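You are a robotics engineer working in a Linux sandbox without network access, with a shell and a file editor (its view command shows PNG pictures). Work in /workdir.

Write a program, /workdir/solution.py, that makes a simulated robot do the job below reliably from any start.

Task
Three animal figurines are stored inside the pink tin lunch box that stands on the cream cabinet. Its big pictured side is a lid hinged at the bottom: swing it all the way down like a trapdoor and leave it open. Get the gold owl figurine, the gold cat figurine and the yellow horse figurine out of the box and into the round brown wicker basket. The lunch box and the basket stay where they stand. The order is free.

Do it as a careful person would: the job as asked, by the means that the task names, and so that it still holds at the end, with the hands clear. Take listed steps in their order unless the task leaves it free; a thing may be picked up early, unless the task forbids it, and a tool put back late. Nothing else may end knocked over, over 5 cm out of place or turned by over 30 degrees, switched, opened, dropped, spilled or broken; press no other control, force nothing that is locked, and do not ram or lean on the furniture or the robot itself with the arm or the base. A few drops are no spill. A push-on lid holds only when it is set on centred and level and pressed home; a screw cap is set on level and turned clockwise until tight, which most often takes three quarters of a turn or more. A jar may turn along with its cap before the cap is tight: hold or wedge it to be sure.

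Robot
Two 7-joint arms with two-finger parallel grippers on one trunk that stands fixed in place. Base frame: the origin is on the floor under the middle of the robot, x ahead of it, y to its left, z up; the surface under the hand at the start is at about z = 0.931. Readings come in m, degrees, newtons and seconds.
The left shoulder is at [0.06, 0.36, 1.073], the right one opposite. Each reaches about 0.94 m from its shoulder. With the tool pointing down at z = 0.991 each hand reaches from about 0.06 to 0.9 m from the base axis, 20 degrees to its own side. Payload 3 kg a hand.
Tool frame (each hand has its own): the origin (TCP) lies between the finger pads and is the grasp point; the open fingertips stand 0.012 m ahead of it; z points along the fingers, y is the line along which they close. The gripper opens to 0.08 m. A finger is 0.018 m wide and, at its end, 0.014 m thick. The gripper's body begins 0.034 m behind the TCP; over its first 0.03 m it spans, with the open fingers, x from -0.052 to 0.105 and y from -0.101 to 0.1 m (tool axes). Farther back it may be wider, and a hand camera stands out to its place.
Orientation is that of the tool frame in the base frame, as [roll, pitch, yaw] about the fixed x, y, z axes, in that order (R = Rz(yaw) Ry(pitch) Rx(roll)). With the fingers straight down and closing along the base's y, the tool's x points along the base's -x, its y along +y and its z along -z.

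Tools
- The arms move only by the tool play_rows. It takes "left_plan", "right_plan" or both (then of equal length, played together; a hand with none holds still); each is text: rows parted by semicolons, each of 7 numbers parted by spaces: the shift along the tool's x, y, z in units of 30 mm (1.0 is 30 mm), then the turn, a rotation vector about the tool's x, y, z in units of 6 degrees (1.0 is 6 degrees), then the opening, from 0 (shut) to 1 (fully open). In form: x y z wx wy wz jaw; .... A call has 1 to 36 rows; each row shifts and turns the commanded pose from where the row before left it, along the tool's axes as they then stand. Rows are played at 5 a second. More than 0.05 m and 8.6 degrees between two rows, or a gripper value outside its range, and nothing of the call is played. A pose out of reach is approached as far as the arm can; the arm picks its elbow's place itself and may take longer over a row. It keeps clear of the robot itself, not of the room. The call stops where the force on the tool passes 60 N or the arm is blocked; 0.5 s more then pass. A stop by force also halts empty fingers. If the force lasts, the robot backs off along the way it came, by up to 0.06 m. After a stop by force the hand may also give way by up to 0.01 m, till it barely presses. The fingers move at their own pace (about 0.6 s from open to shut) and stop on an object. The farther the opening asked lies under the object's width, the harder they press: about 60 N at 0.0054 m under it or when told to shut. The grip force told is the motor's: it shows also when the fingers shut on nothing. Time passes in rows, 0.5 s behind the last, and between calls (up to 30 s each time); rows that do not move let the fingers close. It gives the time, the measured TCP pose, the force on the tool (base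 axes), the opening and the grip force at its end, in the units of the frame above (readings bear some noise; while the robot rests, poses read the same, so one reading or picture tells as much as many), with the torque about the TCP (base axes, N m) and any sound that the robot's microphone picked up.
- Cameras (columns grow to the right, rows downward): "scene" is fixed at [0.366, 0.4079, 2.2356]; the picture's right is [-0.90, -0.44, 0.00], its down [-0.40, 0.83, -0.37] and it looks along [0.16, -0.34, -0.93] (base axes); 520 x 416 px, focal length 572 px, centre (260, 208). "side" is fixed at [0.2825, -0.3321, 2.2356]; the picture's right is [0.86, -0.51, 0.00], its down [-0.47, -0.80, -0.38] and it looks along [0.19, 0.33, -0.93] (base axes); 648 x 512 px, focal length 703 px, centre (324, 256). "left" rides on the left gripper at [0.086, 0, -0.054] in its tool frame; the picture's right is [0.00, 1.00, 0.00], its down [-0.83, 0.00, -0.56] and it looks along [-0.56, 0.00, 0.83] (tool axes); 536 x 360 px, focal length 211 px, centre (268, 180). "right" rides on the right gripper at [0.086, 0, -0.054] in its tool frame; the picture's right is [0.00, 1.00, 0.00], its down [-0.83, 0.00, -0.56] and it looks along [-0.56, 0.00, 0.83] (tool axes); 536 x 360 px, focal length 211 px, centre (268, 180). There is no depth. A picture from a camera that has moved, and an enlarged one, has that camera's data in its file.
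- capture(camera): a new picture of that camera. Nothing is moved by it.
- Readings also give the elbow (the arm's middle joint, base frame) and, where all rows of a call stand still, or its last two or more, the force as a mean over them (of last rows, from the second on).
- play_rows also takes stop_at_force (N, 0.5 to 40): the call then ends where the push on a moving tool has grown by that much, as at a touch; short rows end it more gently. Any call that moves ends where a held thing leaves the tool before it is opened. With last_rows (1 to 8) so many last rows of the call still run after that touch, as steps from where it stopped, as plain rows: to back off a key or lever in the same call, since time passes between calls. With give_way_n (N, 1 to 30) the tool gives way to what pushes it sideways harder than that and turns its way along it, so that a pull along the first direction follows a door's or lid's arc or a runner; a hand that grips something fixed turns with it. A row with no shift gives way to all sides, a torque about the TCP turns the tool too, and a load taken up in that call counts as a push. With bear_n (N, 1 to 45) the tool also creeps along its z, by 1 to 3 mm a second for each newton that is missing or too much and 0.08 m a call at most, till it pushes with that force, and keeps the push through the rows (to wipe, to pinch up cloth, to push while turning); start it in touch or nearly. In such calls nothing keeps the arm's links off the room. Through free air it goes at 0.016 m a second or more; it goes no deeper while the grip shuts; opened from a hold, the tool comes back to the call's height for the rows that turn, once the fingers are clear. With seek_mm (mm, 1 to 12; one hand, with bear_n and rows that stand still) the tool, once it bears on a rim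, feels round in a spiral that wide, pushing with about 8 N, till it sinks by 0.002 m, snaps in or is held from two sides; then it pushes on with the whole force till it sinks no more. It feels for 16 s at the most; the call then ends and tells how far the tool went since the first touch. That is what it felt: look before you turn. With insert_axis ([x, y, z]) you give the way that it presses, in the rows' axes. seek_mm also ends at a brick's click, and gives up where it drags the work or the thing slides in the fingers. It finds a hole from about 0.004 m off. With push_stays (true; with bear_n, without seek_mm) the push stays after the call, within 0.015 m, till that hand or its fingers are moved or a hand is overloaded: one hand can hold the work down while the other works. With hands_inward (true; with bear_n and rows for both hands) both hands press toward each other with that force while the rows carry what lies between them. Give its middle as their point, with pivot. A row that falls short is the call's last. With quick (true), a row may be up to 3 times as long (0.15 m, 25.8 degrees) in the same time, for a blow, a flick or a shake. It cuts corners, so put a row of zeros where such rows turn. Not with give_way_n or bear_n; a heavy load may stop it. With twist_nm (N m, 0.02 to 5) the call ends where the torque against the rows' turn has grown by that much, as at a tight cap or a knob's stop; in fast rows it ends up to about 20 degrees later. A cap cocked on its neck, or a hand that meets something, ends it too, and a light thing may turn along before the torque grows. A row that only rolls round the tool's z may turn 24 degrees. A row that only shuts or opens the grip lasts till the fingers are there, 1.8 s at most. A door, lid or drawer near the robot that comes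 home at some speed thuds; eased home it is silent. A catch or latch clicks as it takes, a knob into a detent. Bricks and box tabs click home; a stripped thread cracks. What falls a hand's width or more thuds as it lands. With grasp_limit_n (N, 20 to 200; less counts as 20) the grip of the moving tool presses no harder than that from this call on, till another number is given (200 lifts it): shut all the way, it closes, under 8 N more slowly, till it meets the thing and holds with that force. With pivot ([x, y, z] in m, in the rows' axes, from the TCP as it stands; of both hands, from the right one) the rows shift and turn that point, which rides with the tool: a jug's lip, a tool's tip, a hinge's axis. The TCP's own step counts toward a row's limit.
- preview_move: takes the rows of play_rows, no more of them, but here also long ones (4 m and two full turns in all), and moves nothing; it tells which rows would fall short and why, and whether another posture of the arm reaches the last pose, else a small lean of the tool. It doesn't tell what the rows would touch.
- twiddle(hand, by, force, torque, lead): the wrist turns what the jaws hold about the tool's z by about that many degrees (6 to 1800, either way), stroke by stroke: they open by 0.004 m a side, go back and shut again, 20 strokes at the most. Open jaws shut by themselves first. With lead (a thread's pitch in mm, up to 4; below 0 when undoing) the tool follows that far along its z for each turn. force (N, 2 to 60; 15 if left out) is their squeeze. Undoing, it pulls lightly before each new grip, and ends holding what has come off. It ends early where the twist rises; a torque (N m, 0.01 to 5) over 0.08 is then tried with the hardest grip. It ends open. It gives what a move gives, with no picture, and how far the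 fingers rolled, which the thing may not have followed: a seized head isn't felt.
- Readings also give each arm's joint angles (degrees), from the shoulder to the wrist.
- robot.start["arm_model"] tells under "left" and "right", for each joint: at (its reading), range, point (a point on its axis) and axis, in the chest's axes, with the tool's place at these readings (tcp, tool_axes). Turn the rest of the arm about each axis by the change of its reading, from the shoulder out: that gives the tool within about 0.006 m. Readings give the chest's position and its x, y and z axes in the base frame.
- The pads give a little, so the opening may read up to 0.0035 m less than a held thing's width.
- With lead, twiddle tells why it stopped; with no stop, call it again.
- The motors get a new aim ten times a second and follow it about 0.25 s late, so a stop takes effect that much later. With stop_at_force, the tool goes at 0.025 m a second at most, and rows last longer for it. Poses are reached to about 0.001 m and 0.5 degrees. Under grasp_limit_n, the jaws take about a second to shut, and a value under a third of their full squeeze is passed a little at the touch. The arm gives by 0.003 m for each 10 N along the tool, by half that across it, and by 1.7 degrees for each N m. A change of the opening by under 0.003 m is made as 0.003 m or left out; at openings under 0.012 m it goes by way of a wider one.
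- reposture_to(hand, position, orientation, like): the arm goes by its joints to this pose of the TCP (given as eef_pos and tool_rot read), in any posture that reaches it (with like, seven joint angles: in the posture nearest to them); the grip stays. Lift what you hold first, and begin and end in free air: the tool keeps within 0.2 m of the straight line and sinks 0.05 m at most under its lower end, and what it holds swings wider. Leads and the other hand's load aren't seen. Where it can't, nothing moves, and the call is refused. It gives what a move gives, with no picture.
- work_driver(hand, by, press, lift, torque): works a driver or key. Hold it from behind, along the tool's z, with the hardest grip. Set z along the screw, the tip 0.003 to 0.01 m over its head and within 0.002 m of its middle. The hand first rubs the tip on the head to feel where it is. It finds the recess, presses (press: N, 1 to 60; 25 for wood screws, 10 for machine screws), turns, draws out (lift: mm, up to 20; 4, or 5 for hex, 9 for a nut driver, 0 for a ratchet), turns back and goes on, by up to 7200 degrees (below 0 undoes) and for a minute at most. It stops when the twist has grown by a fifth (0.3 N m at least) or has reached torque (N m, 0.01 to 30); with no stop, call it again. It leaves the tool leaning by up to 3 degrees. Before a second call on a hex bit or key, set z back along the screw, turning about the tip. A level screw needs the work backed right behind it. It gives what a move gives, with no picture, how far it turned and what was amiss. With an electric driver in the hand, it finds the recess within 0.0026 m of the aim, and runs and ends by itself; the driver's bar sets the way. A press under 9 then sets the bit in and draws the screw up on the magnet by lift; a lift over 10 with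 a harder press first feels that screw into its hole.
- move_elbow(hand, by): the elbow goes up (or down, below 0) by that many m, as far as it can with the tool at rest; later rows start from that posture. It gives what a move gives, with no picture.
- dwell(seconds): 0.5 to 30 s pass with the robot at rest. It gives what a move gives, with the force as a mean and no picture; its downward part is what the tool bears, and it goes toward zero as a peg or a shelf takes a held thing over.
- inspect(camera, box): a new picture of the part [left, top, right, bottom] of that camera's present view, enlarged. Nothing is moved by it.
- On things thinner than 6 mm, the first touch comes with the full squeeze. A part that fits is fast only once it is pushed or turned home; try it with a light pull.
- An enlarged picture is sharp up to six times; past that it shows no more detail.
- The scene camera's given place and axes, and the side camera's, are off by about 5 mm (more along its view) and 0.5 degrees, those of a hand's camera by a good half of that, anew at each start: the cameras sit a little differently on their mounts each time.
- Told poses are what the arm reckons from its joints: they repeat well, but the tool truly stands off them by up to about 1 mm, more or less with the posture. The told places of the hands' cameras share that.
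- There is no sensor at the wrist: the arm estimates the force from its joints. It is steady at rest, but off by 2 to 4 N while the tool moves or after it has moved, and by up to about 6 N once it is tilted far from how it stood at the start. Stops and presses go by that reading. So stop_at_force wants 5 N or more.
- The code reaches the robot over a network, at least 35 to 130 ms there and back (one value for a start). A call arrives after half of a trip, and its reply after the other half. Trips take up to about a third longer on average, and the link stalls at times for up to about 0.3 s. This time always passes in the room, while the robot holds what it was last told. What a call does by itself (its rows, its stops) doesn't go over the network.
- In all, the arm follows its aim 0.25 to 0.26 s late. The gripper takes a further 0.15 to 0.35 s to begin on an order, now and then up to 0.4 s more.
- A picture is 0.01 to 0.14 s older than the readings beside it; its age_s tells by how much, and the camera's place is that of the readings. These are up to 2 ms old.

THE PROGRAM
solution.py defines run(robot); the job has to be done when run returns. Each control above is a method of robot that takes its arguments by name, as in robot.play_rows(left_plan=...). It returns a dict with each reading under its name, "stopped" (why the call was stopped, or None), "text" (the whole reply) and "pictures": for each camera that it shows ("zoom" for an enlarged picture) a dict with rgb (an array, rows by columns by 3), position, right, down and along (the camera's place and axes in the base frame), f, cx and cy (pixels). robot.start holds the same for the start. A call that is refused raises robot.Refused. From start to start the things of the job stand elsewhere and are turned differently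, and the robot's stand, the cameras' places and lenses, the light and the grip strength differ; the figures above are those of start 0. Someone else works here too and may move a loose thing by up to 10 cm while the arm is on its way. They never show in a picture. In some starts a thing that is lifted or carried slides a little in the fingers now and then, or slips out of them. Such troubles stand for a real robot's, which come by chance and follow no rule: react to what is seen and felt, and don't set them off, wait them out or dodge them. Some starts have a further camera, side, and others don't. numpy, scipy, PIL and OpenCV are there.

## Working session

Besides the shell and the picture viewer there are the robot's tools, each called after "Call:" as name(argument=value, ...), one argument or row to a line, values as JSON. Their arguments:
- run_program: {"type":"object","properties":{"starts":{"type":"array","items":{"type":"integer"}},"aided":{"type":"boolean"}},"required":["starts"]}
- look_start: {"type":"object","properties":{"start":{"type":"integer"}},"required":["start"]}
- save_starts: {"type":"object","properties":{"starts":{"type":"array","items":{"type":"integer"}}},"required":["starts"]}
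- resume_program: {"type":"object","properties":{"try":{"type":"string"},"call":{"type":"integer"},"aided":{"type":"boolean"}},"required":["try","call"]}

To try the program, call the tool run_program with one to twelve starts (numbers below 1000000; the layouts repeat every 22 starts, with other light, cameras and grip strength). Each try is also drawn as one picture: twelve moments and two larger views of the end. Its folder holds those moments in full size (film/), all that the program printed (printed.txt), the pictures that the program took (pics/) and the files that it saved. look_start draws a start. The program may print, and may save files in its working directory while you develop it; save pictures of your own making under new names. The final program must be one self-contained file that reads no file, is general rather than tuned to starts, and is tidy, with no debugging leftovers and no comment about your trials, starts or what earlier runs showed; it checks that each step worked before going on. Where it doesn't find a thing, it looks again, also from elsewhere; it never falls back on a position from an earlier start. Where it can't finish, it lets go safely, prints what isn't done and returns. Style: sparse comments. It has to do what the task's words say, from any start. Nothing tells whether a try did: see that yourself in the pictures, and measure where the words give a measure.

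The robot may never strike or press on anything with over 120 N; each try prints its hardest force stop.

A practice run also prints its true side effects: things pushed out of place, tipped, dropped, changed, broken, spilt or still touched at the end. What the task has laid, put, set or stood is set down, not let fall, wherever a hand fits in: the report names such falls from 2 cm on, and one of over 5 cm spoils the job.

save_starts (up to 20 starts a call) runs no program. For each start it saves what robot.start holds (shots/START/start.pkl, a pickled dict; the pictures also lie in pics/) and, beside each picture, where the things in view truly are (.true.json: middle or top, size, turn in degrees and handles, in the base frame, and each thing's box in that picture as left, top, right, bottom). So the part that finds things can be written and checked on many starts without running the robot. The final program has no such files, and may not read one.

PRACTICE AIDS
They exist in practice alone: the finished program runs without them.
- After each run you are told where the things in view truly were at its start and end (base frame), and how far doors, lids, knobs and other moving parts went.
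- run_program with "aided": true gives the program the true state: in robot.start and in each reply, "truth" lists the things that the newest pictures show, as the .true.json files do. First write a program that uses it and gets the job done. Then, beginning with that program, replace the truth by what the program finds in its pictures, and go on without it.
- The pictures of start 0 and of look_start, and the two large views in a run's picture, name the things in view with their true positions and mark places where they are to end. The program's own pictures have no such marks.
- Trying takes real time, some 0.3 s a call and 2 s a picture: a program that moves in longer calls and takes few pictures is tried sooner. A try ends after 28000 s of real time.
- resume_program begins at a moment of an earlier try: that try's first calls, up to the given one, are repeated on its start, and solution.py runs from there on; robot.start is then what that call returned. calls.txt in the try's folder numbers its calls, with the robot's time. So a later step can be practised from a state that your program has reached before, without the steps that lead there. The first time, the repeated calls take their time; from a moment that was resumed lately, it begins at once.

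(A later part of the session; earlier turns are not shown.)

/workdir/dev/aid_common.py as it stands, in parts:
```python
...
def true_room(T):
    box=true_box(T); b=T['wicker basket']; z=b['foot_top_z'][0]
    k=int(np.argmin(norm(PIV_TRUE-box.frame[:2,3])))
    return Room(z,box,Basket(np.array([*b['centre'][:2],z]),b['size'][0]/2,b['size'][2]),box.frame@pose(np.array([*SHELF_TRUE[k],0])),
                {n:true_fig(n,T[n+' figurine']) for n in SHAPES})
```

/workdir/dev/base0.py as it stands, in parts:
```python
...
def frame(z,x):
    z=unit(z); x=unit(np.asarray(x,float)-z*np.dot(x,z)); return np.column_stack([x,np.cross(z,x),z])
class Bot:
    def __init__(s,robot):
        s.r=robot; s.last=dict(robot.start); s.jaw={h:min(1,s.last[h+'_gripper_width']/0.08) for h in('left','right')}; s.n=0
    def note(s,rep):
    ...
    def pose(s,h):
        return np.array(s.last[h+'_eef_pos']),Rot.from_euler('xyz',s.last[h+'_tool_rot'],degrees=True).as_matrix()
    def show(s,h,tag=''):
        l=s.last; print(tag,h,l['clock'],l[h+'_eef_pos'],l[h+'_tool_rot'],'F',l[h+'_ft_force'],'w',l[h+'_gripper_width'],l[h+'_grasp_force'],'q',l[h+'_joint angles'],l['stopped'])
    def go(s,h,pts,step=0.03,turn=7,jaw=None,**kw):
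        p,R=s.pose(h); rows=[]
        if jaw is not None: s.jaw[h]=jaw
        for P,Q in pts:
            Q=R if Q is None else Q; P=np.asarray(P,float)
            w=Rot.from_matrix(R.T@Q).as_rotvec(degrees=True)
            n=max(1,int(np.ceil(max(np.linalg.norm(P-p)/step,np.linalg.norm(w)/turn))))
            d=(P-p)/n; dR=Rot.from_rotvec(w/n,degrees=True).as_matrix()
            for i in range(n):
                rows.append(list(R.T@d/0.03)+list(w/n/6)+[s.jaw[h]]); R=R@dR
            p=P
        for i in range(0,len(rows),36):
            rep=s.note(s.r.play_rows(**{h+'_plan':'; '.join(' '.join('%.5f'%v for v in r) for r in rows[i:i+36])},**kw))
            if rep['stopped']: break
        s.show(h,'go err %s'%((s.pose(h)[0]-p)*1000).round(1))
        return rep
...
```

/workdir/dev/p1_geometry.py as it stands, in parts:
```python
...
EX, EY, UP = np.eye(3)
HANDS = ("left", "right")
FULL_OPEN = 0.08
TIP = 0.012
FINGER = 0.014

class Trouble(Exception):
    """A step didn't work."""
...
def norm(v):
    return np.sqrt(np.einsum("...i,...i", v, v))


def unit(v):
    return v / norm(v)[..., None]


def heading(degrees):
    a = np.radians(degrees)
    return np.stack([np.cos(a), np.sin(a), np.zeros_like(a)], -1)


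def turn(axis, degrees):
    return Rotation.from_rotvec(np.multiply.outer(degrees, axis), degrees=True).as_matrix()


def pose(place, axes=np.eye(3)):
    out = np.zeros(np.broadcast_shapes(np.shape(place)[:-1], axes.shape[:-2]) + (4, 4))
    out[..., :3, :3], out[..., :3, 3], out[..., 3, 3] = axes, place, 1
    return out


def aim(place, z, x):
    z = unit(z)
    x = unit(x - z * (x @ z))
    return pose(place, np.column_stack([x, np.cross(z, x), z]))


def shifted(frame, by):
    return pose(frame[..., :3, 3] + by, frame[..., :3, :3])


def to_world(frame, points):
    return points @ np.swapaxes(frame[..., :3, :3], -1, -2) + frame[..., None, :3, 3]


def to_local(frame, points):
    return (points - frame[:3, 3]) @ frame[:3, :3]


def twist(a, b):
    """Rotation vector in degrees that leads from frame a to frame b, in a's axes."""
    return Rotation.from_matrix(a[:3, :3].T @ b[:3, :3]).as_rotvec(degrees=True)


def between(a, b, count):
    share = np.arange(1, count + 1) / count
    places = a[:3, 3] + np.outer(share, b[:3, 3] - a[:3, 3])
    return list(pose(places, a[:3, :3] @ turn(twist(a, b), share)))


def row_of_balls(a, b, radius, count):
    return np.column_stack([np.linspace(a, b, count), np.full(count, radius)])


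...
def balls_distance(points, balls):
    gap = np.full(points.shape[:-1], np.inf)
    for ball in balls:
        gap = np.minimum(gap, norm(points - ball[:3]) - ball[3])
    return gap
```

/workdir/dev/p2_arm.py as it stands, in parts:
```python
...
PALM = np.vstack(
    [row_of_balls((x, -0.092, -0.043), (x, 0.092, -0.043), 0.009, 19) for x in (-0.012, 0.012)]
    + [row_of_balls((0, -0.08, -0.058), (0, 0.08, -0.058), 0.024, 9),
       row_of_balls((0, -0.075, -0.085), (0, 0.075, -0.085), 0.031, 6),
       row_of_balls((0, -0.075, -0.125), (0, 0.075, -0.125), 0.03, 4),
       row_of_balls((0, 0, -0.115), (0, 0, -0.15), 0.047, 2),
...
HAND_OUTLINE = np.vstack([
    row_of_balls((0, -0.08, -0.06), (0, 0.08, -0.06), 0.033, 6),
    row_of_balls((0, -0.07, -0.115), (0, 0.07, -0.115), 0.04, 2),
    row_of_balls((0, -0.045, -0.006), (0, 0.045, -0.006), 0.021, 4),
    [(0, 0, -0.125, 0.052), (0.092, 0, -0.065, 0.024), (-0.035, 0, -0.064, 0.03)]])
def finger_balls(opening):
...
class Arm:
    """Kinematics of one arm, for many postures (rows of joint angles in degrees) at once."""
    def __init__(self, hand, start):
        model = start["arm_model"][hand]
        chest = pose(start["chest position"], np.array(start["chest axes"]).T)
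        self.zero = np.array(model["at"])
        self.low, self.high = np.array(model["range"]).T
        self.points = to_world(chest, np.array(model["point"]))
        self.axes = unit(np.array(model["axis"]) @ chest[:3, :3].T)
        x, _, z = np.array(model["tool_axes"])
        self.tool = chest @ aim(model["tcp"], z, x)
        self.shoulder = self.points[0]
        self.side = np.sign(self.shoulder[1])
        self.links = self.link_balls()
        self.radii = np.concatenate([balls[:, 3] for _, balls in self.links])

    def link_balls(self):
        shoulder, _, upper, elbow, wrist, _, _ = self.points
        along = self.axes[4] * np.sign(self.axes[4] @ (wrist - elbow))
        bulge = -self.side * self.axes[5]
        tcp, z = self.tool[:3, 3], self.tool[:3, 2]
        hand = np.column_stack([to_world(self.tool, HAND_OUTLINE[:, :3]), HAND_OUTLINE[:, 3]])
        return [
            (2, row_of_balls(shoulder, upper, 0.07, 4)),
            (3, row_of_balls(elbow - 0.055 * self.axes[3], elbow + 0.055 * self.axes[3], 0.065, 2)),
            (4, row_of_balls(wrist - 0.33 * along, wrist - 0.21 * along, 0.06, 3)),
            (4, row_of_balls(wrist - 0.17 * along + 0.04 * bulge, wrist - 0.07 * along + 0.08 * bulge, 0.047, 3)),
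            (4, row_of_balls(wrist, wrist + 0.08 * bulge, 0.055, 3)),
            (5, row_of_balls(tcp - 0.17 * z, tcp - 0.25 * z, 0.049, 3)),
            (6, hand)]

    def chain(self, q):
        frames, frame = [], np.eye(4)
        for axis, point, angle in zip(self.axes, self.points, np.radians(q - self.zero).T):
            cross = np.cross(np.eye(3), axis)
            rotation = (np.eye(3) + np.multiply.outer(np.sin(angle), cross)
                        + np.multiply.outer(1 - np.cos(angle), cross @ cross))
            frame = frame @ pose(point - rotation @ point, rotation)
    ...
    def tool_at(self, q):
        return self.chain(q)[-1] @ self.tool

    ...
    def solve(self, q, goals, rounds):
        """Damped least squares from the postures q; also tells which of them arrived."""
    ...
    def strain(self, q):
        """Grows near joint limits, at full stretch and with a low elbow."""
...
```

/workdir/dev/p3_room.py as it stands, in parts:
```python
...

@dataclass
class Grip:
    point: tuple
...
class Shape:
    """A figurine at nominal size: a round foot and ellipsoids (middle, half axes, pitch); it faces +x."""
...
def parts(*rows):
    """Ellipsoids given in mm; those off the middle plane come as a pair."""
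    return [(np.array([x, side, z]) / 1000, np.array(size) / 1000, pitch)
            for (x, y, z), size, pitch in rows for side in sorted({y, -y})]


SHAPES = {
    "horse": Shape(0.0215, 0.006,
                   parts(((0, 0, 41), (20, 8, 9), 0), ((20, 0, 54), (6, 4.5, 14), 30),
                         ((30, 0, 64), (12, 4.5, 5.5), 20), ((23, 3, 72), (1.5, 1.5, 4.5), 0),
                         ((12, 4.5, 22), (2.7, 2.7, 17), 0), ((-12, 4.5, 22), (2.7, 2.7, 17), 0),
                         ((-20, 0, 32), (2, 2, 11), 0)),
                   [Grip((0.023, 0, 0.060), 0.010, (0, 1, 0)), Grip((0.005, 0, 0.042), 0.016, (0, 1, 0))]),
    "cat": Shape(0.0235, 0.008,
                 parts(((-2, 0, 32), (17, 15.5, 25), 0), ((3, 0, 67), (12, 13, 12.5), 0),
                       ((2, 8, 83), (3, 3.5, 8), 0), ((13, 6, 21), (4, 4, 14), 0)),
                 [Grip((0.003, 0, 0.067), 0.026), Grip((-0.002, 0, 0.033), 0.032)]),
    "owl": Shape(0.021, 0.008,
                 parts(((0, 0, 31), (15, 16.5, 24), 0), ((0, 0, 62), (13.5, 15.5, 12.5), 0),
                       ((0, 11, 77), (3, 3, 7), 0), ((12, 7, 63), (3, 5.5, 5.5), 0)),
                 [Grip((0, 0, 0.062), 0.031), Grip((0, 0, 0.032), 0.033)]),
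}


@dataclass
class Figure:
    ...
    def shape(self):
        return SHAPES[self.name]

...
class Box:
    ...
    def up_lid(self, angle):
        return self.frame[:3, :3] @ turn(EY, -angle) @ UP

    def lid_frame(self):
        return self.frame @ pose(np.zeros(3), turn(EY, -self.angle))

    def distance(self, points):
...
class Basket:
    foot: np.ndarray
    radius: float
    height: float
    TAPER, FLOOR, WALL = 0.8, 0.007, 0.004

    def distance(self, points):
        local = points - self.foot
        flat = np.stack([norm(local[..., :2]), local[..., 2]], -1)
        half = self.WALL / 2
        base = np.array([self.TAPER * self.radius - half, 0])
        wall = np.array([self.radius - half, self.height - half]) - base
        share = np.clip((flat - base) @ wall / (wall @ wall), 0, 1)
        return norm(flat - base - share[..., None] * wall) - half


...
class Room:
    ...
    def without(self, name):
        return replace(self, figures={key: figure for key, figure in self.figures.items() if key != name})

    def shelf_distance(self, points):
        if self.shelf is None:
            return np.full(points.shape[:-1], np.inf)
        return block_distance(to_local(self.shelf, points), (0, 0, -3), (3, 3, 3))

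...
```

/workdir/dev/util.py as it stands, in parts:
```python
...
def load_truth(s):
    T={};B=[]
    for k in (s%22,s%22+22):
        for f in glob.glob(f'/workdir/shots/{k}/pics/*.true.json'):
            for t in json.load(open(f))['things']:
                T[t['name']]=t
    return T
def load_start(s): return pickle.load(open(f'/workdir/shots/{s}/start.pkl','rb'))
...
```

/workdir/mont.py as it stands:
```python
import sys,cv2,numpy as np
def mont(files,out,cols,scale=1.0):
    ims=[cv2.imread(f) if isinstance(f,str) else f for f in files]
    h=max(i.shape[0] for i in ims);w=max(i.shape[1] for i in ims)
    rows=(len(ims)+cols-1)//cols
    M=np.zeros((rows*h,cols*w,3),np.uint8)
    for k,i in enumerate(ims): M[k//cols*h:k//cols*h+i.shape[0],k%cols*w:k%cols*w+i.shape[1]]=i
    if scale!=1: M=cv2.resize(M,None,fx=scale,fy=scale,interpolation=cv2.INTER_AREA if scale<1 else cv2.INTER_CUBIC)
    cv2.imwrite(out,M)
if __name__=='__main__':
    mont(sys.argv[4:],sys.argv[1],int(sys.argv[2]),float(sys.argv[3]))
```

View /workdir/v/a.png

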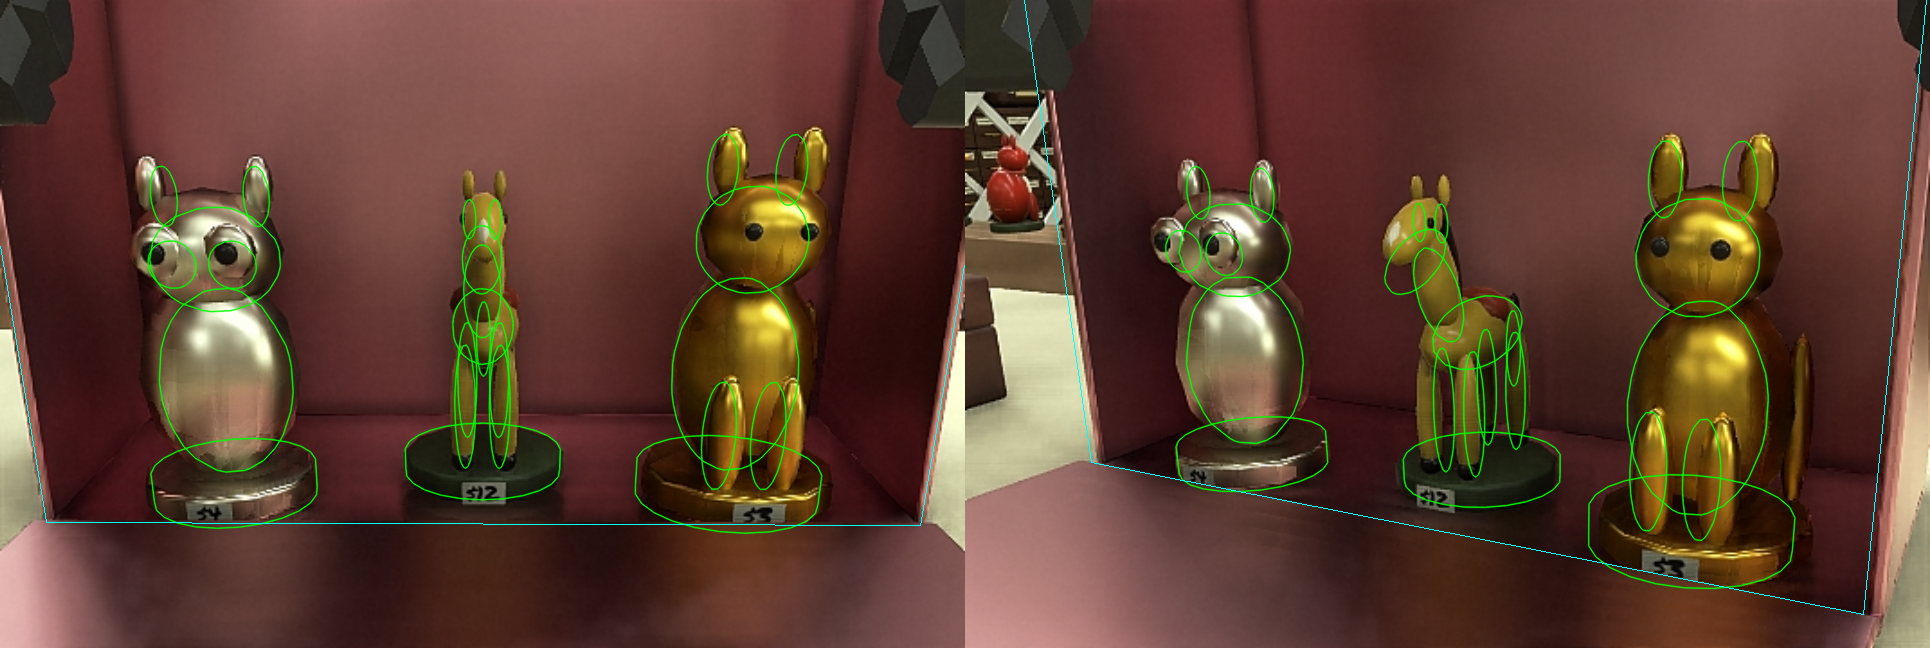

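```bash
cd /workdir; python3 - <<'E'
import re
s=open('dev/p3_room.py').read()
a=s.index('SHAPES = {'); b=s.index('@dataclass\nclass Figure')
s=s[:a]+'''SHAPES = {
    "horse": Shape(0.0215, 0.006,
                   parts(((0, 0, 43), (21, 8.5, 9), 0), ((21, 0, 57), (6, 5, 15), 30),
                         ((31, 0, 68), (11, 4.5, 5.5), 20), ((24, 4, 74), (1.5, 1.5, 4), 0),
                         ((13, 5, 22), (3, 3, 18), 0), ((-13, 5, 22), (3, 3, 18), 0),
                         ((-20, 0, 36), (2, 2, 11), 0)),
                   [Grip((0.024, 0, 0.062), 0.010, (0, 1, 0)), Grip((0.005, 0, 0.043), 0.017, (0, 1, 0))]),
    "cat": Shape(0.0235, 0.008,
                 parts(((-1, 0, 32), (18, 17, 25), 0), ((6, 0, 66), (13.5, 14.5, 13.5), 0),
                       ((5, 9, 83), (3, 3.8, 8), 0), ((15, 6, 21), (4, 4, 14), 0)),
                 [Grip((0.006, 0, 0.066), 0.029), Grip((-0.001, 0, 0.033), 0.035)]),
    "owl": Shape(0.021, 0.008,
                 parts(((0, 0, 31), (17, 18.5, 24), 0), ((1, 0, 64), (15, 17, 13.5), 0),
                       ((1, 12, 78), (3, 3, 6.5), 0), ((14, 8, 66), (3, 6, 6), 0)),
                 [Grip((0.001, 0, 0.064), 0.034), Grip((0, 0, 0.032), 0.037)]),
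}


'''+s[b:]
open('dev/p3_room.py','w').write(s)
s=open('dev/p2_arm.py').read()
s=s.replace('''in self.links])

    def link_balls''','''in self.links])
        self.stock = np.random.default_rng(1).uniform((-70, -70, -100, 30, -160, -25, self.low[6]),
                                                      (110, 85, 100, 168, 160, 150, self.high[6]), (80000, 7))
        tools = self.tool_at(self.stock)
        useful = (tools[:, 0, 3] > 0.1) & (np.abs(tools[:, 2, 3] - self.shoulder[2] - 0.1) < 0.35)
        self.stock, self.keys = self.stock[useful], self.key(tools[useful])

    @staticmethod
    def key(tools):
        return np.hstack([tools[:, :3, 3], 0.25 * tools[:, :3, 2], 0.12 * tools[:, :3, 0]])

    def guesses(self, goals, count):
        """For each goal, stock postures that bring the tool near it."""
        apart = (self.keys ** 2).sum(1) - 2 * self.key(goals) @ self.keys.T
        return self.stock[np.argpartition(apart, count, axis=1)[:, :count]]

    def within_reach(self, tools):
        z = tools[..., :3, 2]
        wrist = tools[..., :3, 3] - 0.207 * z - self.shoulder
        along = (wrist * z).sum(-1)
        return np.hypot(along, norm(wrist - along[..., None] * z) - 0.088) < 0.715

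    def link_balls''')
open('dev/p2_arm.py','w').write(s)
E
cat > dev/p4_rig.py <<'E'
# ---------------------------------------------------------------- moving the arms

class Rig:
    """The robot's controls, with moves that are checked against the room first."""

    def __init__(self, robot):
        self.robot = robot
        self.state = dict(robot.start)
        self.arms = {hand: Arm(hand, robot.start) for hand in HANDS}
        self.opening = {hand: FULL_OPEN for hand in HANDS}
        self.random = np.random.default_rng(2)

    def call(self, control, **arguments):
        try:
            reply = getattr(self.robot, control)(**arguments)
        except self.robot.Refused as why:
            raise Trouble(f"{control} was refused: {why}") from None
        self.state.update(reply)
        return reply

    def tool(self, hand):
        axes = Rotation.from_euler("xyz", self.state[hand + "_tool_rot"], degrees=True).as_matrix()
        return pose(self.state[hand + "_eef_pos"], axes)

    def joints(self, hand):
        return np.array(self.state[hand + "_joint angles"])

    def width(self, hand):
        return self.state[hand + "_gripper_width"]

    def play(self, hand, rows, **options):
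        """Returns why the rows were stopped, or None."""
        for first in range(0, len(rows), 36):
            plan = "; ".join(" ".join(f"{value:.5f}" for value in row) for row in rows[first:first + 36])
            stopped = self.call("play_rows", **{hand + "_plan": plan}, **options)["stopped"]
            if stopped:
                return stopped
        return None

    def follow(self, hand, goals, speed=0.12, openings=None, **options):
        """Straight lines through the goals. Returns why the move was stopped, or None."""
        here, rows = self.tool(hand), []
        for index, goal in enumerate(goals):
            if openings is not None:
                self.opening[hand] = openings[index]
            count = max(norm(goal[:3, 3] - here[:3, 3]) / (speed / 5), norm(twist(here, goal)) / 6, 1)
            for step in between(here, goal, int(np.ceil(count))):
                rows.append([*to_local(here, step[:3, 3]) / 0.03, *twist(here, step) / 6,
                             self.opening[hand] / FULL_OPEN])
                here = step
        return self.play(hand, rows, **options)

    def move(self, hand, goals, **options):
        stopped = self.follow(hand, goals, **options)
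        if stopped:
            raise Trouble(stopped)

    def set_opening(self, hand, opening, **options):
        self.opening[hand] = min(opening, FULL_OPEN)
        self.play(hand, [[0] * 6 + [self.opening[hand] / FULL_OPEN]] * 3, **options)

    def settle(self):
        self.call("dwell", seconds=0.6)

    def clearance(self, room, hand, q, with_hand=True, other=None):
        """Least gap of the arm in each posture to the room, the two arm stands and the other arm."""
        arm, idle = self.arms[hand], HANDS[hand == "left"]
        centres = arm.centres(q)
        gaps = room.distance(centres)
        if not with_hand:
            gaps[:, -len(HAND_OUTLINE):] = 1
        other = self.joints(idle) if other is None else other
        body = [np.column_stack([self.arms[idle].centres(other[None])[0], self.arms[idle].radii + 0.02])[::2]]
        body += [row_of_balls(a.shoulder - 0.2 * UP, a.shoulder, 0.11, 3) for a in self.arms.values()]
        gaps[:, 6:] = np.minimum(gaps[:, 6:], balls_distance(centres[:, 6:], np.vstack(body)))
        return (gaps - arm.radii).min(1)

    def track(self, room, hand, q, paths):
        """Follows each path from its posture. Returns the first and last postures and a cost (inf: no way)."""
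        arm = self.arms[hand]
        q, first, cost = q.copy(), None, np.zeros(len(q))
        for index in range(paths.shape[1]):
            alive = np.flatnonzero(np.isfinite(cost))
            if not len(alive):
                break
            moved, arrived = arm.solve(q[alive], paths[alive, index], 5 if index else 14)
            gap = self.clearance(room, hand, moved, with_hand=False, other=PARKED)
            smooth = (np.abs(moved - q[alive]).max(1) < 40) | (index == 0)
            here = arm.strain(moved) + 4 * np.maximum(1 - gap / 0.06, 0) ** 2
            cost[alive] = np.where(arrived & smooth & (gap > 0.012), np.maximum(cost[alive], here), np.inf)
            q[alive] = moved
            first = q.copy() if index == 0 else first
        return first, q, cost

    def best_postures(self, room, hand, paths, tries=12):
        """For each path, the best posture to begin it in, the posture at its end, and the cost."""
        arm = self.arms[hand]
        first, last, cost = np.zeros((len(paths), 7)), np.zeros((len(paths), 7)), np.full(len(paths), np.inf)
        near = np.flatnonzero(arm.within_reach(paths).all(1))
        if len(near):
            guesses = arm.guesses(paths[near, 0], tries)
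            guesses[:, 0] = self.joints(hand)
            starts, ends, costs = self.track(room, hand, guesses.reshape(-1, 7), np.repeat(paths[near], tries, 0))
            costs += 0.003 * norm(starts - self.joints(hand))
            best = costs.reshape(-1, tries).argmin(1) + tries * np.arange(len(near))
            first[near], last[near], cost[near] = starts[best], ends[best], costs[best]
        return first, last, cost

    def choose(self, room, paths, costs, hands=HANDS):
        """The best of the paths, as its index, the hand for it and the posture to begin it in."""
        paths, offers = np.array(paths), []
        for hand in hands:
            first, _, cost = self.best_postures(room, hand, paths)
            index = np.argmin(cost + costs)
            offers.append(((cost + costs)[index], index, hand, first[index]))
        cost, index, hand, q = min(offers, key=lambda offer: offer[0])
        if not np.isfinite(cost):
            raise Trouble("no clear posture reaches there")
        return index, hand, q

    def route(self, room, hand, goal):
        """Postures to pass on a clear way to the goal."""
        start = self.joints(hand)
        ends = self.clearance(room, hand, np.array([start, goal]))

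        def clear(a, b):
            a, b = np.broadcast_arrays(a, b)
            share = np.linspace(0, 1, int(np.abs(b - a).max() / 6) + 3)[:, None, None]
            q = (a + share * (b - a)).reshape(-1, 7)
            wanted = np.minimum(ends[0] + 0.0004 * norm(q - start), ends[1] + 0.0004 * norm(q - goal)) - 0.006
            return (self.clearance(room, hand, q) > np.minimum(wanted, 0.03)).reshape(len(share), -1).all(0)

        if clear(start[None], goal[None])[0]:
            return [goal]
        arm = self.arms[hand]
        for spread in (12, 20, 35):
            vias = start + self.random.uniform(0, 1, (100, 1)) * (goal - start)
            vias = np.clip(vias + self.random.normal(0, spread, vias.shape), arm.low + 10, arm.high - 10)
            vias = vias[(self.clearance(room, hand, vias) > 0.04) & (vias[:, 3] > 45)]
            if not len(vias):
                continue
            pairs = list(product(vias[clear(start, vias)], vias[clear(goal, vias)]))
            pairs.sort(key=lambda pair: norm(pair[0] - start) + norm(pair[1] - pair[0]) + norm(goal - pair[1]))
            for a, b in pairs[:60]:
                if clear(a[None], b[None])[0]:
                    return [a, b, goal]
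        raise Trouble("no clear way for the arm")

    def travel(self, room, hand, goal):
        """Takes the empty hand to a posture, in legs short enough to keep to the checked way."""
        for via in self.route(room, hand, goal):
            start = self.joints(hand)
            far = np.abs(via - start).max()
            for q in np.linspace(start, via, int(np.ceil((far - 0.5) / 45)) + 1)[1:]:
                tool = self.arms[hand].tool_at(q)
                angles = Rotation.from_matrix(tool[:3, :3]).as_euler("xyz", degrees=True)
                stopped = self.call("reposture_to", hand=hand, position=tool[:3, 3].tolist(),
                                    orientation=angles.tolist(), like=q.tolist())["stopped"]
                if stopped:
                    raise Trouble(stopped)

    def park(self, room, hand):
        if np.abs(self.joints(hand) - PARKED).max() > 10:
            self.travel(room, hand, PARKED)

    def bring(self, room, hand, q):
        self.park(room, HANDS[hand == "left"])
        self.travel(room, hand, q)


E
sed -i 's/^FINGER = 0.014$/FINGER = 0.014\nPARKED = np.array([-5.0, -50, 0, 135, 0, 95, -5])/' dev/p1_geometry.py
cat > dev/p5_plan.py <<'E'
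# ---------------------------------------------------------------- planning the lid and the transfers

def lid_stroke(box, lean, aside, flip):
    """Tool poses and openings: into the gap behind the lid, then down with the lid resting on the near finger."""
    hinge = box.frame[:3, 3] + aside * box.frame[:3, 1]
    length = box.LID * box.scale

    def tool(tip, tilt):
        return aim(tip + TIP * box.up_lid(tilt), -box.up_lid(tilt), flip * box.frame[:3, 1])

    lid_edge = hinge + length * box.up_lid(box.angle) + 0.002 * box.up_lid(box.angle - 90)
    box_edge = hinge + box.scale * box.frame[:3, :3] @ (box.FRONT, 0, box.TOP)
    inward = box.up_lid(lean - 90)
    play = min(((box_edge - lid_edge) @ inward - FINGER) / 2, 0.008)
    opening = 0.022
    middle = lid_edge + (play - opening / 2) * inward
    poses = [tool(middle + back * box.up_lid(lean), lean) for back in (0.05, 0.008, -0.013)]
    openings = [opening] * 3
    for angle in np.linspace(box.angle + 8, 82.5, 26):
        tilt = np.interp(angle, (box.angle + 8, max(55, box.angle + 9)), (lean, 35))
        opening = np.interp(angle, (42, 72), (openings[0], FULL_OPEN))
        edge = hinge + length * box.up_lid(angle) - 0.002 * box.up_lid(angle - 90)
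        poses.append(tool(edge - 0.015 * box.up_lid(tilt) + opening / 2 * box.up_lid(tilt - 90), tilt))
        openings.append(opening)
    return poses, openings


@dataclass
class Transfer:
    """One pick and place, as poses of the tool."""
    hand: str
    posture: np.ndarray
    ready: np.ndarray
    grasp: np.ndarray
    width: float
    opening: float
    cost: float
    lifted_posture: np.ndarray
    way: list = None
    goal: np.ndarray = None
    fall: float = 0.0


def backed_off(tools, by=0.06):
    return shifted(tools, -by * tools[..., :3, 2])


def grasp_poses(figure, from_above):
    """Tool poses that grip the figurine, each with the width there and a cost."""
    axes = figure.frame[:3, :3]
    for grip in figure.shape.grips:
        point = figure.frame[:3, 3] + figure.scale * axes @ grip.point
        if grip.across is not None:
            closings = [axes @ grip.across]
        elif figure.upright:
            closings = heading(np.arange(0, 180, 15.0 if from_above else 7.5))
        else:
            closings = [unit(np.cross(UP, axes[:, 2]))]
        leans = (range(-30, 31, 10) if from_above and figure.upright else range(-60, 61, 15) if from_above
                 else range(-85, 86, 5) if figure.upright else range(-80, 81, 10))
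        for closing, sign, lean in product(closings, (1, -1), leans):
            if abs(closing[2]) > 0.45 or (figure.upright and not from_above and abs(lean) < 40):
                continue
            y = sign * closing
            z = turn(y, lean) @ unit(y * y[2] - UP)
            for short in (0.004, 0.007) if from_above else (0.001, 0.005):
                tool = aim(point - short * z, z, np.cross(y, z))
                yield tool, grip.width * figure.scale, grip.cost + 150 * short


def free_grasps(room, figure, from_above):
    """The grasps at which the hand fits in, as arrays: tool poses, widths, openings and costs."""
    tools, widths, costs = map(np.array, zip(*grasp_poses(figure, from_above)))
    others = room.without(figure.name)
    ways = np.stack([backed_off(tools, by) for by in (0, 0.015, 0.035, 0.06)], 1)
    palm = np.minimum(others.clearance(ways, PALM).min(1),
                      (room.shelf_distance(to_world(ways, PALM[:, :3])) - PALM[:, 3]).min((1, 2)) / 2.5)
    openings, best = np.zeros(len(tools)), np.full(len(tools), -1.0)
    for width, play in product(set(widths), (0.002, 0.003, 0.004, 0.006, 0.010)):
        some = np.flatnonzero((widths == width) & (palm > 0.002))
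        fingers = others.clearance(ways[some, :3], finger_balls(width + 2 * play)).min(1, initial=1)
        better = np.minimum(fingers, play) > best[some]
        best[some[better]], openings[some[better]] = np.minimum(fingers, play)[better], width + 2 * play
    costs = costs + 4 * np.maximum(1 - palm / 0.012, 0) ** 2 + 4 * np.maximum(1 - best / 0.007, 0) ** 2
    keep = [i for i in np.argsort(costs) if best[i] > 0]
    return tools[keep], widths[keep], openings[keep], costs[keep]


def reachable_grasps(rig, room, figure, from_above):
    """The best grasps for each hand and each lean of the tool."""
    tools, widths, openings, costs = (column[:300] for column in free_grasps(room, figure, from_above))
    if not len(tools):
        return []
    paths = np.stack([backed_off(tools), tools, shifted(tools, 0.015 * UP)], 1)
    kinds = np.round(np.column_stack([tools[:, 2, 0] * 10, tools[:, 2, 3] * 500]))
    found = []
    for hand in HANDS:
        first, last, cost = rig.best_postures(room, hand, paths)
        cost, taken = cost + costs, []
        for i in np.argsort(cost)[:np.isfinite(cost).sum()]:
            if taken.count(tuple(kinds[i])) < 2:
                taken.append(tuple(kinds[i]))
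                found.append(Transfer(hand, first[i], paths[i, 0], tools[i], widths[i], openings[i], cost[i], last[i]))
    return sorted(found, key=lambda transfer: transfer.cost)


def in_hand(figure, tool):
    balls = figure.balls()
    return np.column_stack([to_local(tool, balls[:, :3]), balls[:, 3]])


def resting(tools, load, level):
    """The tool poses raised or lowered so that the load just touches the level."""
    lowest = (to_world(tools, load[:, :3])[..., 2] - load[:, 3]).min(-1)
    return shifted(tools, np.multiply.outer(level - lowest, UP))


def basket_spots(room, figure):
    """Places on the basket's floor, with costs: near the wall and close up, to leave room for the rest."""
    basket = room.basket
    ring = basket.TAPER * basket.radius - basket.WALL - 0.03
    spots = np.vstack([basket.foot + ring * heading(np.arange(0, 360, 20.0)), basket.foot])
    costs = np.append(np.zeros(len(spots) - 1), 2.0)
    inside = [other.balls() for other in room.without(figure.name).figures.values() if basket.holds(other)]
    if inside:
        gap = balls_distance(spots * (1, 1, 0), np.vstack(inside) * (1, 1, 0, 1)) - figure.shape.foot_radius
        costs += 150 * np.maximum(0.008 - gap, 0) + 100 * np.maximum(gap - 0.01, 0) * (len(inside) == 1)
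    keep = np.flatnonzero(costs < costs.min() + 1.0)
    keep = keep[::1 + len(keep) // 8]
    return spots[keep], costs[keep]


def basket_goals(rig, room, figure, transfer):
    """Ways to end the transfer in the basket, with the figurine as low and as upright as the hand allows."""
    basket, others = room.basket, room.without(figure.name)
    load = in_hand(figure, transfer.grasp)
    hand = np.vstack([PALM + (0, 0, 0, 0.003), finger_balls(transfer.width + 0.012) + (0, 0, 0, 0.001), load])
    spots, spot_costs = basket_spots(room, figure)
    grasp, middle = transfer.grasp[:3, :3], to_local(transfer.grasp, figure.middle)
    axis = grasp.T @ figure.frame[:3, 2]
    tilted = [grasp] if figure.upright else grasp @ turn(EY, np.arange(-90, 91, 15))
    tilted = [axes for axes in tilted if axes[2, 2] < -0.8]
    options = list(product(tilted, range(-160, 161, 20), range(len(spots))))
    if not options:
        return []
    axes = turn(UP, [yaw for _, yaw, _ in options]) @ np.array([axes for axes, _, _ in options])
    tools = resting(pose(spots[[spot for _, _, spot in options]] - axes @ middle, axes), load,
                    basket.foot[2] + basket.FLOOR)
    costs = np.array([spot_costs[spot] + 0.004 * abs(yaw) for _, yaw, spot in options]) + 1 - axes[:, 2] @ axis
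    found, waiting = [], np.flatnonzero(rig.arms[transfer.hand].within_reach(tools))
    outside = replace(others, basket=None, figures={}).clearance(tools[waiting], PALM, floors=False)
    costs[waiting] += 3 * np.maximum(1 - outside / 0.02, 0) ** 2
    waiting = waiting[outside > 0.005]
    for fall in (0, 0.003, 0.006, 0.009, 0.012, 0.016, 0.022, 0.03, 0.038):
        raised = shifted(tools[waiting], fall * UP)
        fits = others.clearance(raised, hand, floors=False) > 0
        found += [replace(transfer, goal=goal, fall=fall, cost=transfer.cost + cost + 250 * fall)
                  for goal, cost in zip(raised[fits], costs[waiting[fits]])]
        waiting = waiting[~fits]
        if len(found) > 30:
            break
    return found


def ways_to_basket(room, figure, transfer):
    """Corner points of the carry: straight across, round the box's corner, or over the box."""
    load = in_hand(figure, transfer.grasp)
    ends = np.array([transfer.grasp, transfer.goal])
    up, over = resting(ends, load, room.basket.foot[2] + room.basket.height + 0.02)
    start, end = to_local(room.box.frame, ends[:, :3, 3])
    corner = between(up, over, 2)[0]
    corner[:2, 3] = to_world(room.box.frame, np.array([(min(start[0], -0.13), end[1], 0)]))[0, :2]
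    high = resting(ends, load, room.table + 0.235)
    return [([up, between(up, over, 2)[0], over], 0.0), ([up, corner, over], 0.3), ([*high, over], 1.5)]


def best_carry(rig, room, figure, transfers):
    """The cheapest of the transfers whose way is clear for load, hand and arm."""
    others, best = room.without(figure.name), None
    transfers = sorted(transfers, key=lambda transfer: transfer.cost)
    for first in range(0, len(transfers), 90):
        if best and best.cost < transfers[first].cost + 0.7:
            break
        for hand in HANDS:
            batch, paths = [], []
            for transfer in transfers[first:first + 90]:
                if transfer.hand != hand:
                    continue
                corners = [transfer.grasp, *transfer.way, transfer.goal]
                path = np.array([step for a, b in zip(corners, corners[1:]) for step in between(a, b, 5)])
                balls = np.vstack([PALM, in_hand(figure, transfer.grasp)])
                gaps = others.clearance(path, balls, floors=False)
                if gaps.min() > min(0, others.clearance(transfer.grasp, balls, floors=False)) - 0.001:
                    tight = 2 * max(1 - gaps[5:-5].min() / 0.018, 0) ** 2
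                    batch.append(replace(transfer, cost=transfer.cost + tight))
                    paths.append(path)
            if batch:
                starts = np.array([transfer.lifted_posture for transfer in batch])
                costs = rig.track(others, hand, starts, np.array(paths))[2] + [transfer.cost for transfer in batch]
                if costs.min() < (best.cost if best else np.inf):
                    best = replace(batch[costs.argmin()], cost=costs.min())
    return best


def plan_to_basket(rig, room, figure, grasps):
    goals = [goal for transfer in grasps for goal in basket_goals(rig, room, figure, transfer)]
    goals = sorted(goals, key=lambda transfer: transfer.cost)[:300]
    return best_carry(rig, room, figure, [replace(goal, way=way, cost=goal.cost + cost)
                                          for goal in goals for way, cost in ways_to_basket(room, figure, goal)])


def plan_to_lid(rig, room, figure, grasps):
    """Draws the figurine out onto the open lid, where it can be gripped from above."""
    box, options = room.box, []
    side = np.sign(to_local(box.frame, room.basket.foot)[1])
    for transfer, (out, aside, cost), yaw in product(
            grasps[:16], ((0.125, 0.045, 0), (0.125, 0, 0.3), (0.10, 0.045, 0.8), (0.125, -0.045, 1)), (0, -20, 20)):
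        spot = to_world(box.lid_frame(), box.scale * np.array([(0.002, side * aside, out)]))[0]
        load = in_hand(figure, transfer.grasp)
        axes = turn(UP, yaw) @ transfer.grasp[:3, :3]
        goal = resting(pose(spot - axes @ to_local(transfer.grasp, figure.middle), axes), load, spot[2])
        lifted = shifted(transfer.grasp, max(goal[2, 3] - transfer.grasp[2, 3] + 0.005, 0.008) * UP)
        depth = to_local(box.frame, figure.middle)[0]
        drawn = shifted(lifted, -np.clip(depth + 0.045, 0, 0.12) * box.frame[:3, 0])
        options.append(replace(transfer, way=[lifted, drawn, shifted(goal, 0.012 * UP)], goal=goal,
                               cost=transfer.cost + cost + 0.01 * abs(yaw)))
    return best_carry(rig, room, figure, options)


E
python3 - <<'E'
s=open('/workdir/dev/p3_room.py').read()
s=s.replace('''    TAPER, FLOOR, WALL = 0.8, 0.007, 0.004
''','''    TAPER, FLOOR, WALL = 0.8, 0.007, 0.004

    def holds(self, figure):
        offset = figure.middle - self.foot
        return norm(offset[:2]) < 0.8 * self.radius and offset[2] < self.height
''')
open('/workdir/dev/p3_room.py','w').write(s)
E
cat > dev/t2.py <<'E'
from util import *
import time
class Fake:
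    Refused=KeyError
    def __init__(s,k): s.start=load_start(k)
def desc(t,room):
    if t is None: return 'NONE !!!!!!!!'
    z=room.box.frame[:3,:3].T@t.grasp[:3,:3]
    return '%s c%.1f tilt%3.0f xz%+.1f yaw%4.0f h%.3f play%.0f fall%.0f q%s'%(t.hand[0],t.cost,np.degrees(np.arccos(-z[2,2])),z[2,0],np.degrees(np.arctan(-z[0,1]/z[1,1])),t.grasp[2,3]-room.table,(t.opening-t.width)*500,t.fall*1000,t.posture.round().astype(int))
for k in map(int,sys.argv[1:]):
    rig=Rig(Fake(k)); room=true_room(load_truth(k))
    for h in HANDS: rig.state[h+'_joint angles']=PARKED
    for n in SHAPES:
        f=room.figures[n]; t0=time.time()
        t=plan_to_lid(rig,room,f,reachable_grasps(rig,room,f,False)); s=f'{k} {n[0]} '+desc(t,room)+' %.1fs'%(time.time()-t0)
        if t is None: print(s); continue
        f=room.figures[n]=replace(f,frame=t.goal@np.linalg.inv(t.grasp)@f.frame); t0=time.time()
        t=plan_to_basket(rig,room,f,reachable_grasps(rig,room,f,True)); print(s,'|',desc(t,room).split(' q')[0],'%.1fs'%(time.time()-t0))
        if t is None: del room.figures[n]; continue
        room.figures[n]=replace(f,frame=t.goal@np.linalg.inv(t.grasp)@f.frame)
E
cd dev; export OMP_NUM_THREADS=1; python3 t2.py 0 5 12; python3 -c "
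from util import *
a=Arm('left',load_start(0));print(a.tool_at(PARKED),a.tool_at(np.array([-27.3, 13.4, 59.2, 119.0, -63.0, 48.7, 95.6]))[:3,3],len(a.stock))
a=Arm('right',load_start(0));print(a.tool_at(PARKED))"
```

```text
0 h NONE !!!!!!!! 0.0s
0 c NONE !!!!!!!! 1.2s
0 o NONE !!!!!!!! 1.1s
5 h NONE !!!!!!!! 0.0s
5 c NONE !!!!!!!! 1.1s
5 o NONE !!!!!!!! 1.1s
12 h NONE !!!!!!!! 0.0s
12 c NONE !!!!!!!! 1.2s
12 o NONE !!!!!!!! 1.2s
[[-1.      0.0002 -0.      0.3333]
 [ 0.0002  1.     -0.      0.3836]
 [ 0.     -0.     -1.      1.2478]
 [ 0.      0.      0.      1.    ]] [0.6313 0.1108 1.0459] 32130
[[-1.      0.0003 -0.0001  0.3331]
 [ 0.0003  1.      0.     -0.3842]
 [ 0.0001  0.     -1.      1.2477]
 [ 0.      0.      0.      1.    ]]
```

```bash
cd /workdir/dev; export OMP_NUM_THREADS=1; python3 -c "
from util import *
a=Arm('left',load_start(0))
for q in ([-5,-65,0,150,0,95,-5],[-25,-60,0,145,0,95,-25],[-30,-60,0,140,0,100,0]): print(a.tool_at(np.array(q))[:3,3],a.centres(np.array([q]))[0].min(0),a.centres(np.array([q]))[0].max(0))
room=true_room(load_truth(0)); f=room.figures['horse']
tools,w,c=map(np.array,zip(*grasp_poses(f,False)))
o=room.without('horse')
print(len(tools)); print((o.clearance(tools,PALM)*1000).round()[:80]); print((o.clearance(tools,finger_balls(0.02))*1000).round()[:80]); print(room.box, len(free_grasps(room,f,False)[0]))
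"
```

```text
[0.2711 0.3781 1.1898] [-0.2253  0.2831  1.0728] [0.3061 0.4581 1.4398]
[0.2694 0.4573 1.2109] [-0.1881  0.2117  1.0728] [0.3044 0.5373 1.4609]
[0.2501 0.4694 1.2432] [-0.177   0.196   1.0728] [0.2901 0.5387 1.4932]
160
[-42. -42. -36. -35. -28. -27. -20. -19. -22. -19. -26. -22. -30. -26. -31. -31. -34. -31. -41. -39. -23. -24. -21. -18. -20. -18. -20. -18. -20. -18. -17. -13. -15. -19. -23. -19. -13. -10.  -4.
  -0. -42. -42. -36. -35. -28. -27. -20. -19. -12. -12. -12.  -9. -10. -10. -12. -13. -16. -13. -20. -18. -41. -39. -34. -31. -31. -31. -30. -26. -26. -22. -22. -24. -23. -23. -20. -21. -17. -21.
 -17. -21.]
[12. 16. 12. 16. 12. 16. 11. 15. 11. 15. 11. 15. 11. 14. 11. 14. 11. 14. 11. 14. -3. -5. -5. -8. -7. -6. -7. -7. -6. -7. -8. -6. -7. -7. -8. -7. -8. -7. -8. -7. -8. -7. -8. -7. -8. -7. -7. -7. -8.
 -6. -6. -7. -7. -7. -7. -6. -5. -8. -3. -5. 11. 14. 11. 14. 11. 14. 11. 14. 11. 15. 11. 15. 11. 15. 12. 16. 12. 16. 12. 16.]
Box(frame=array([[ 0.9996,  0.03  ,  0.    ,  0.733 ],
       [-0.03  ,  0.9996,  0.    ,  0.187 ],
       [ 0.    , -0.    ,  1.    ,  0.936 ],
       [ 0.    ,  0.    ,  0.    ,  1.    ]]), scale=np.float64(0.9995196425523537), angle=7.0) 0
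```

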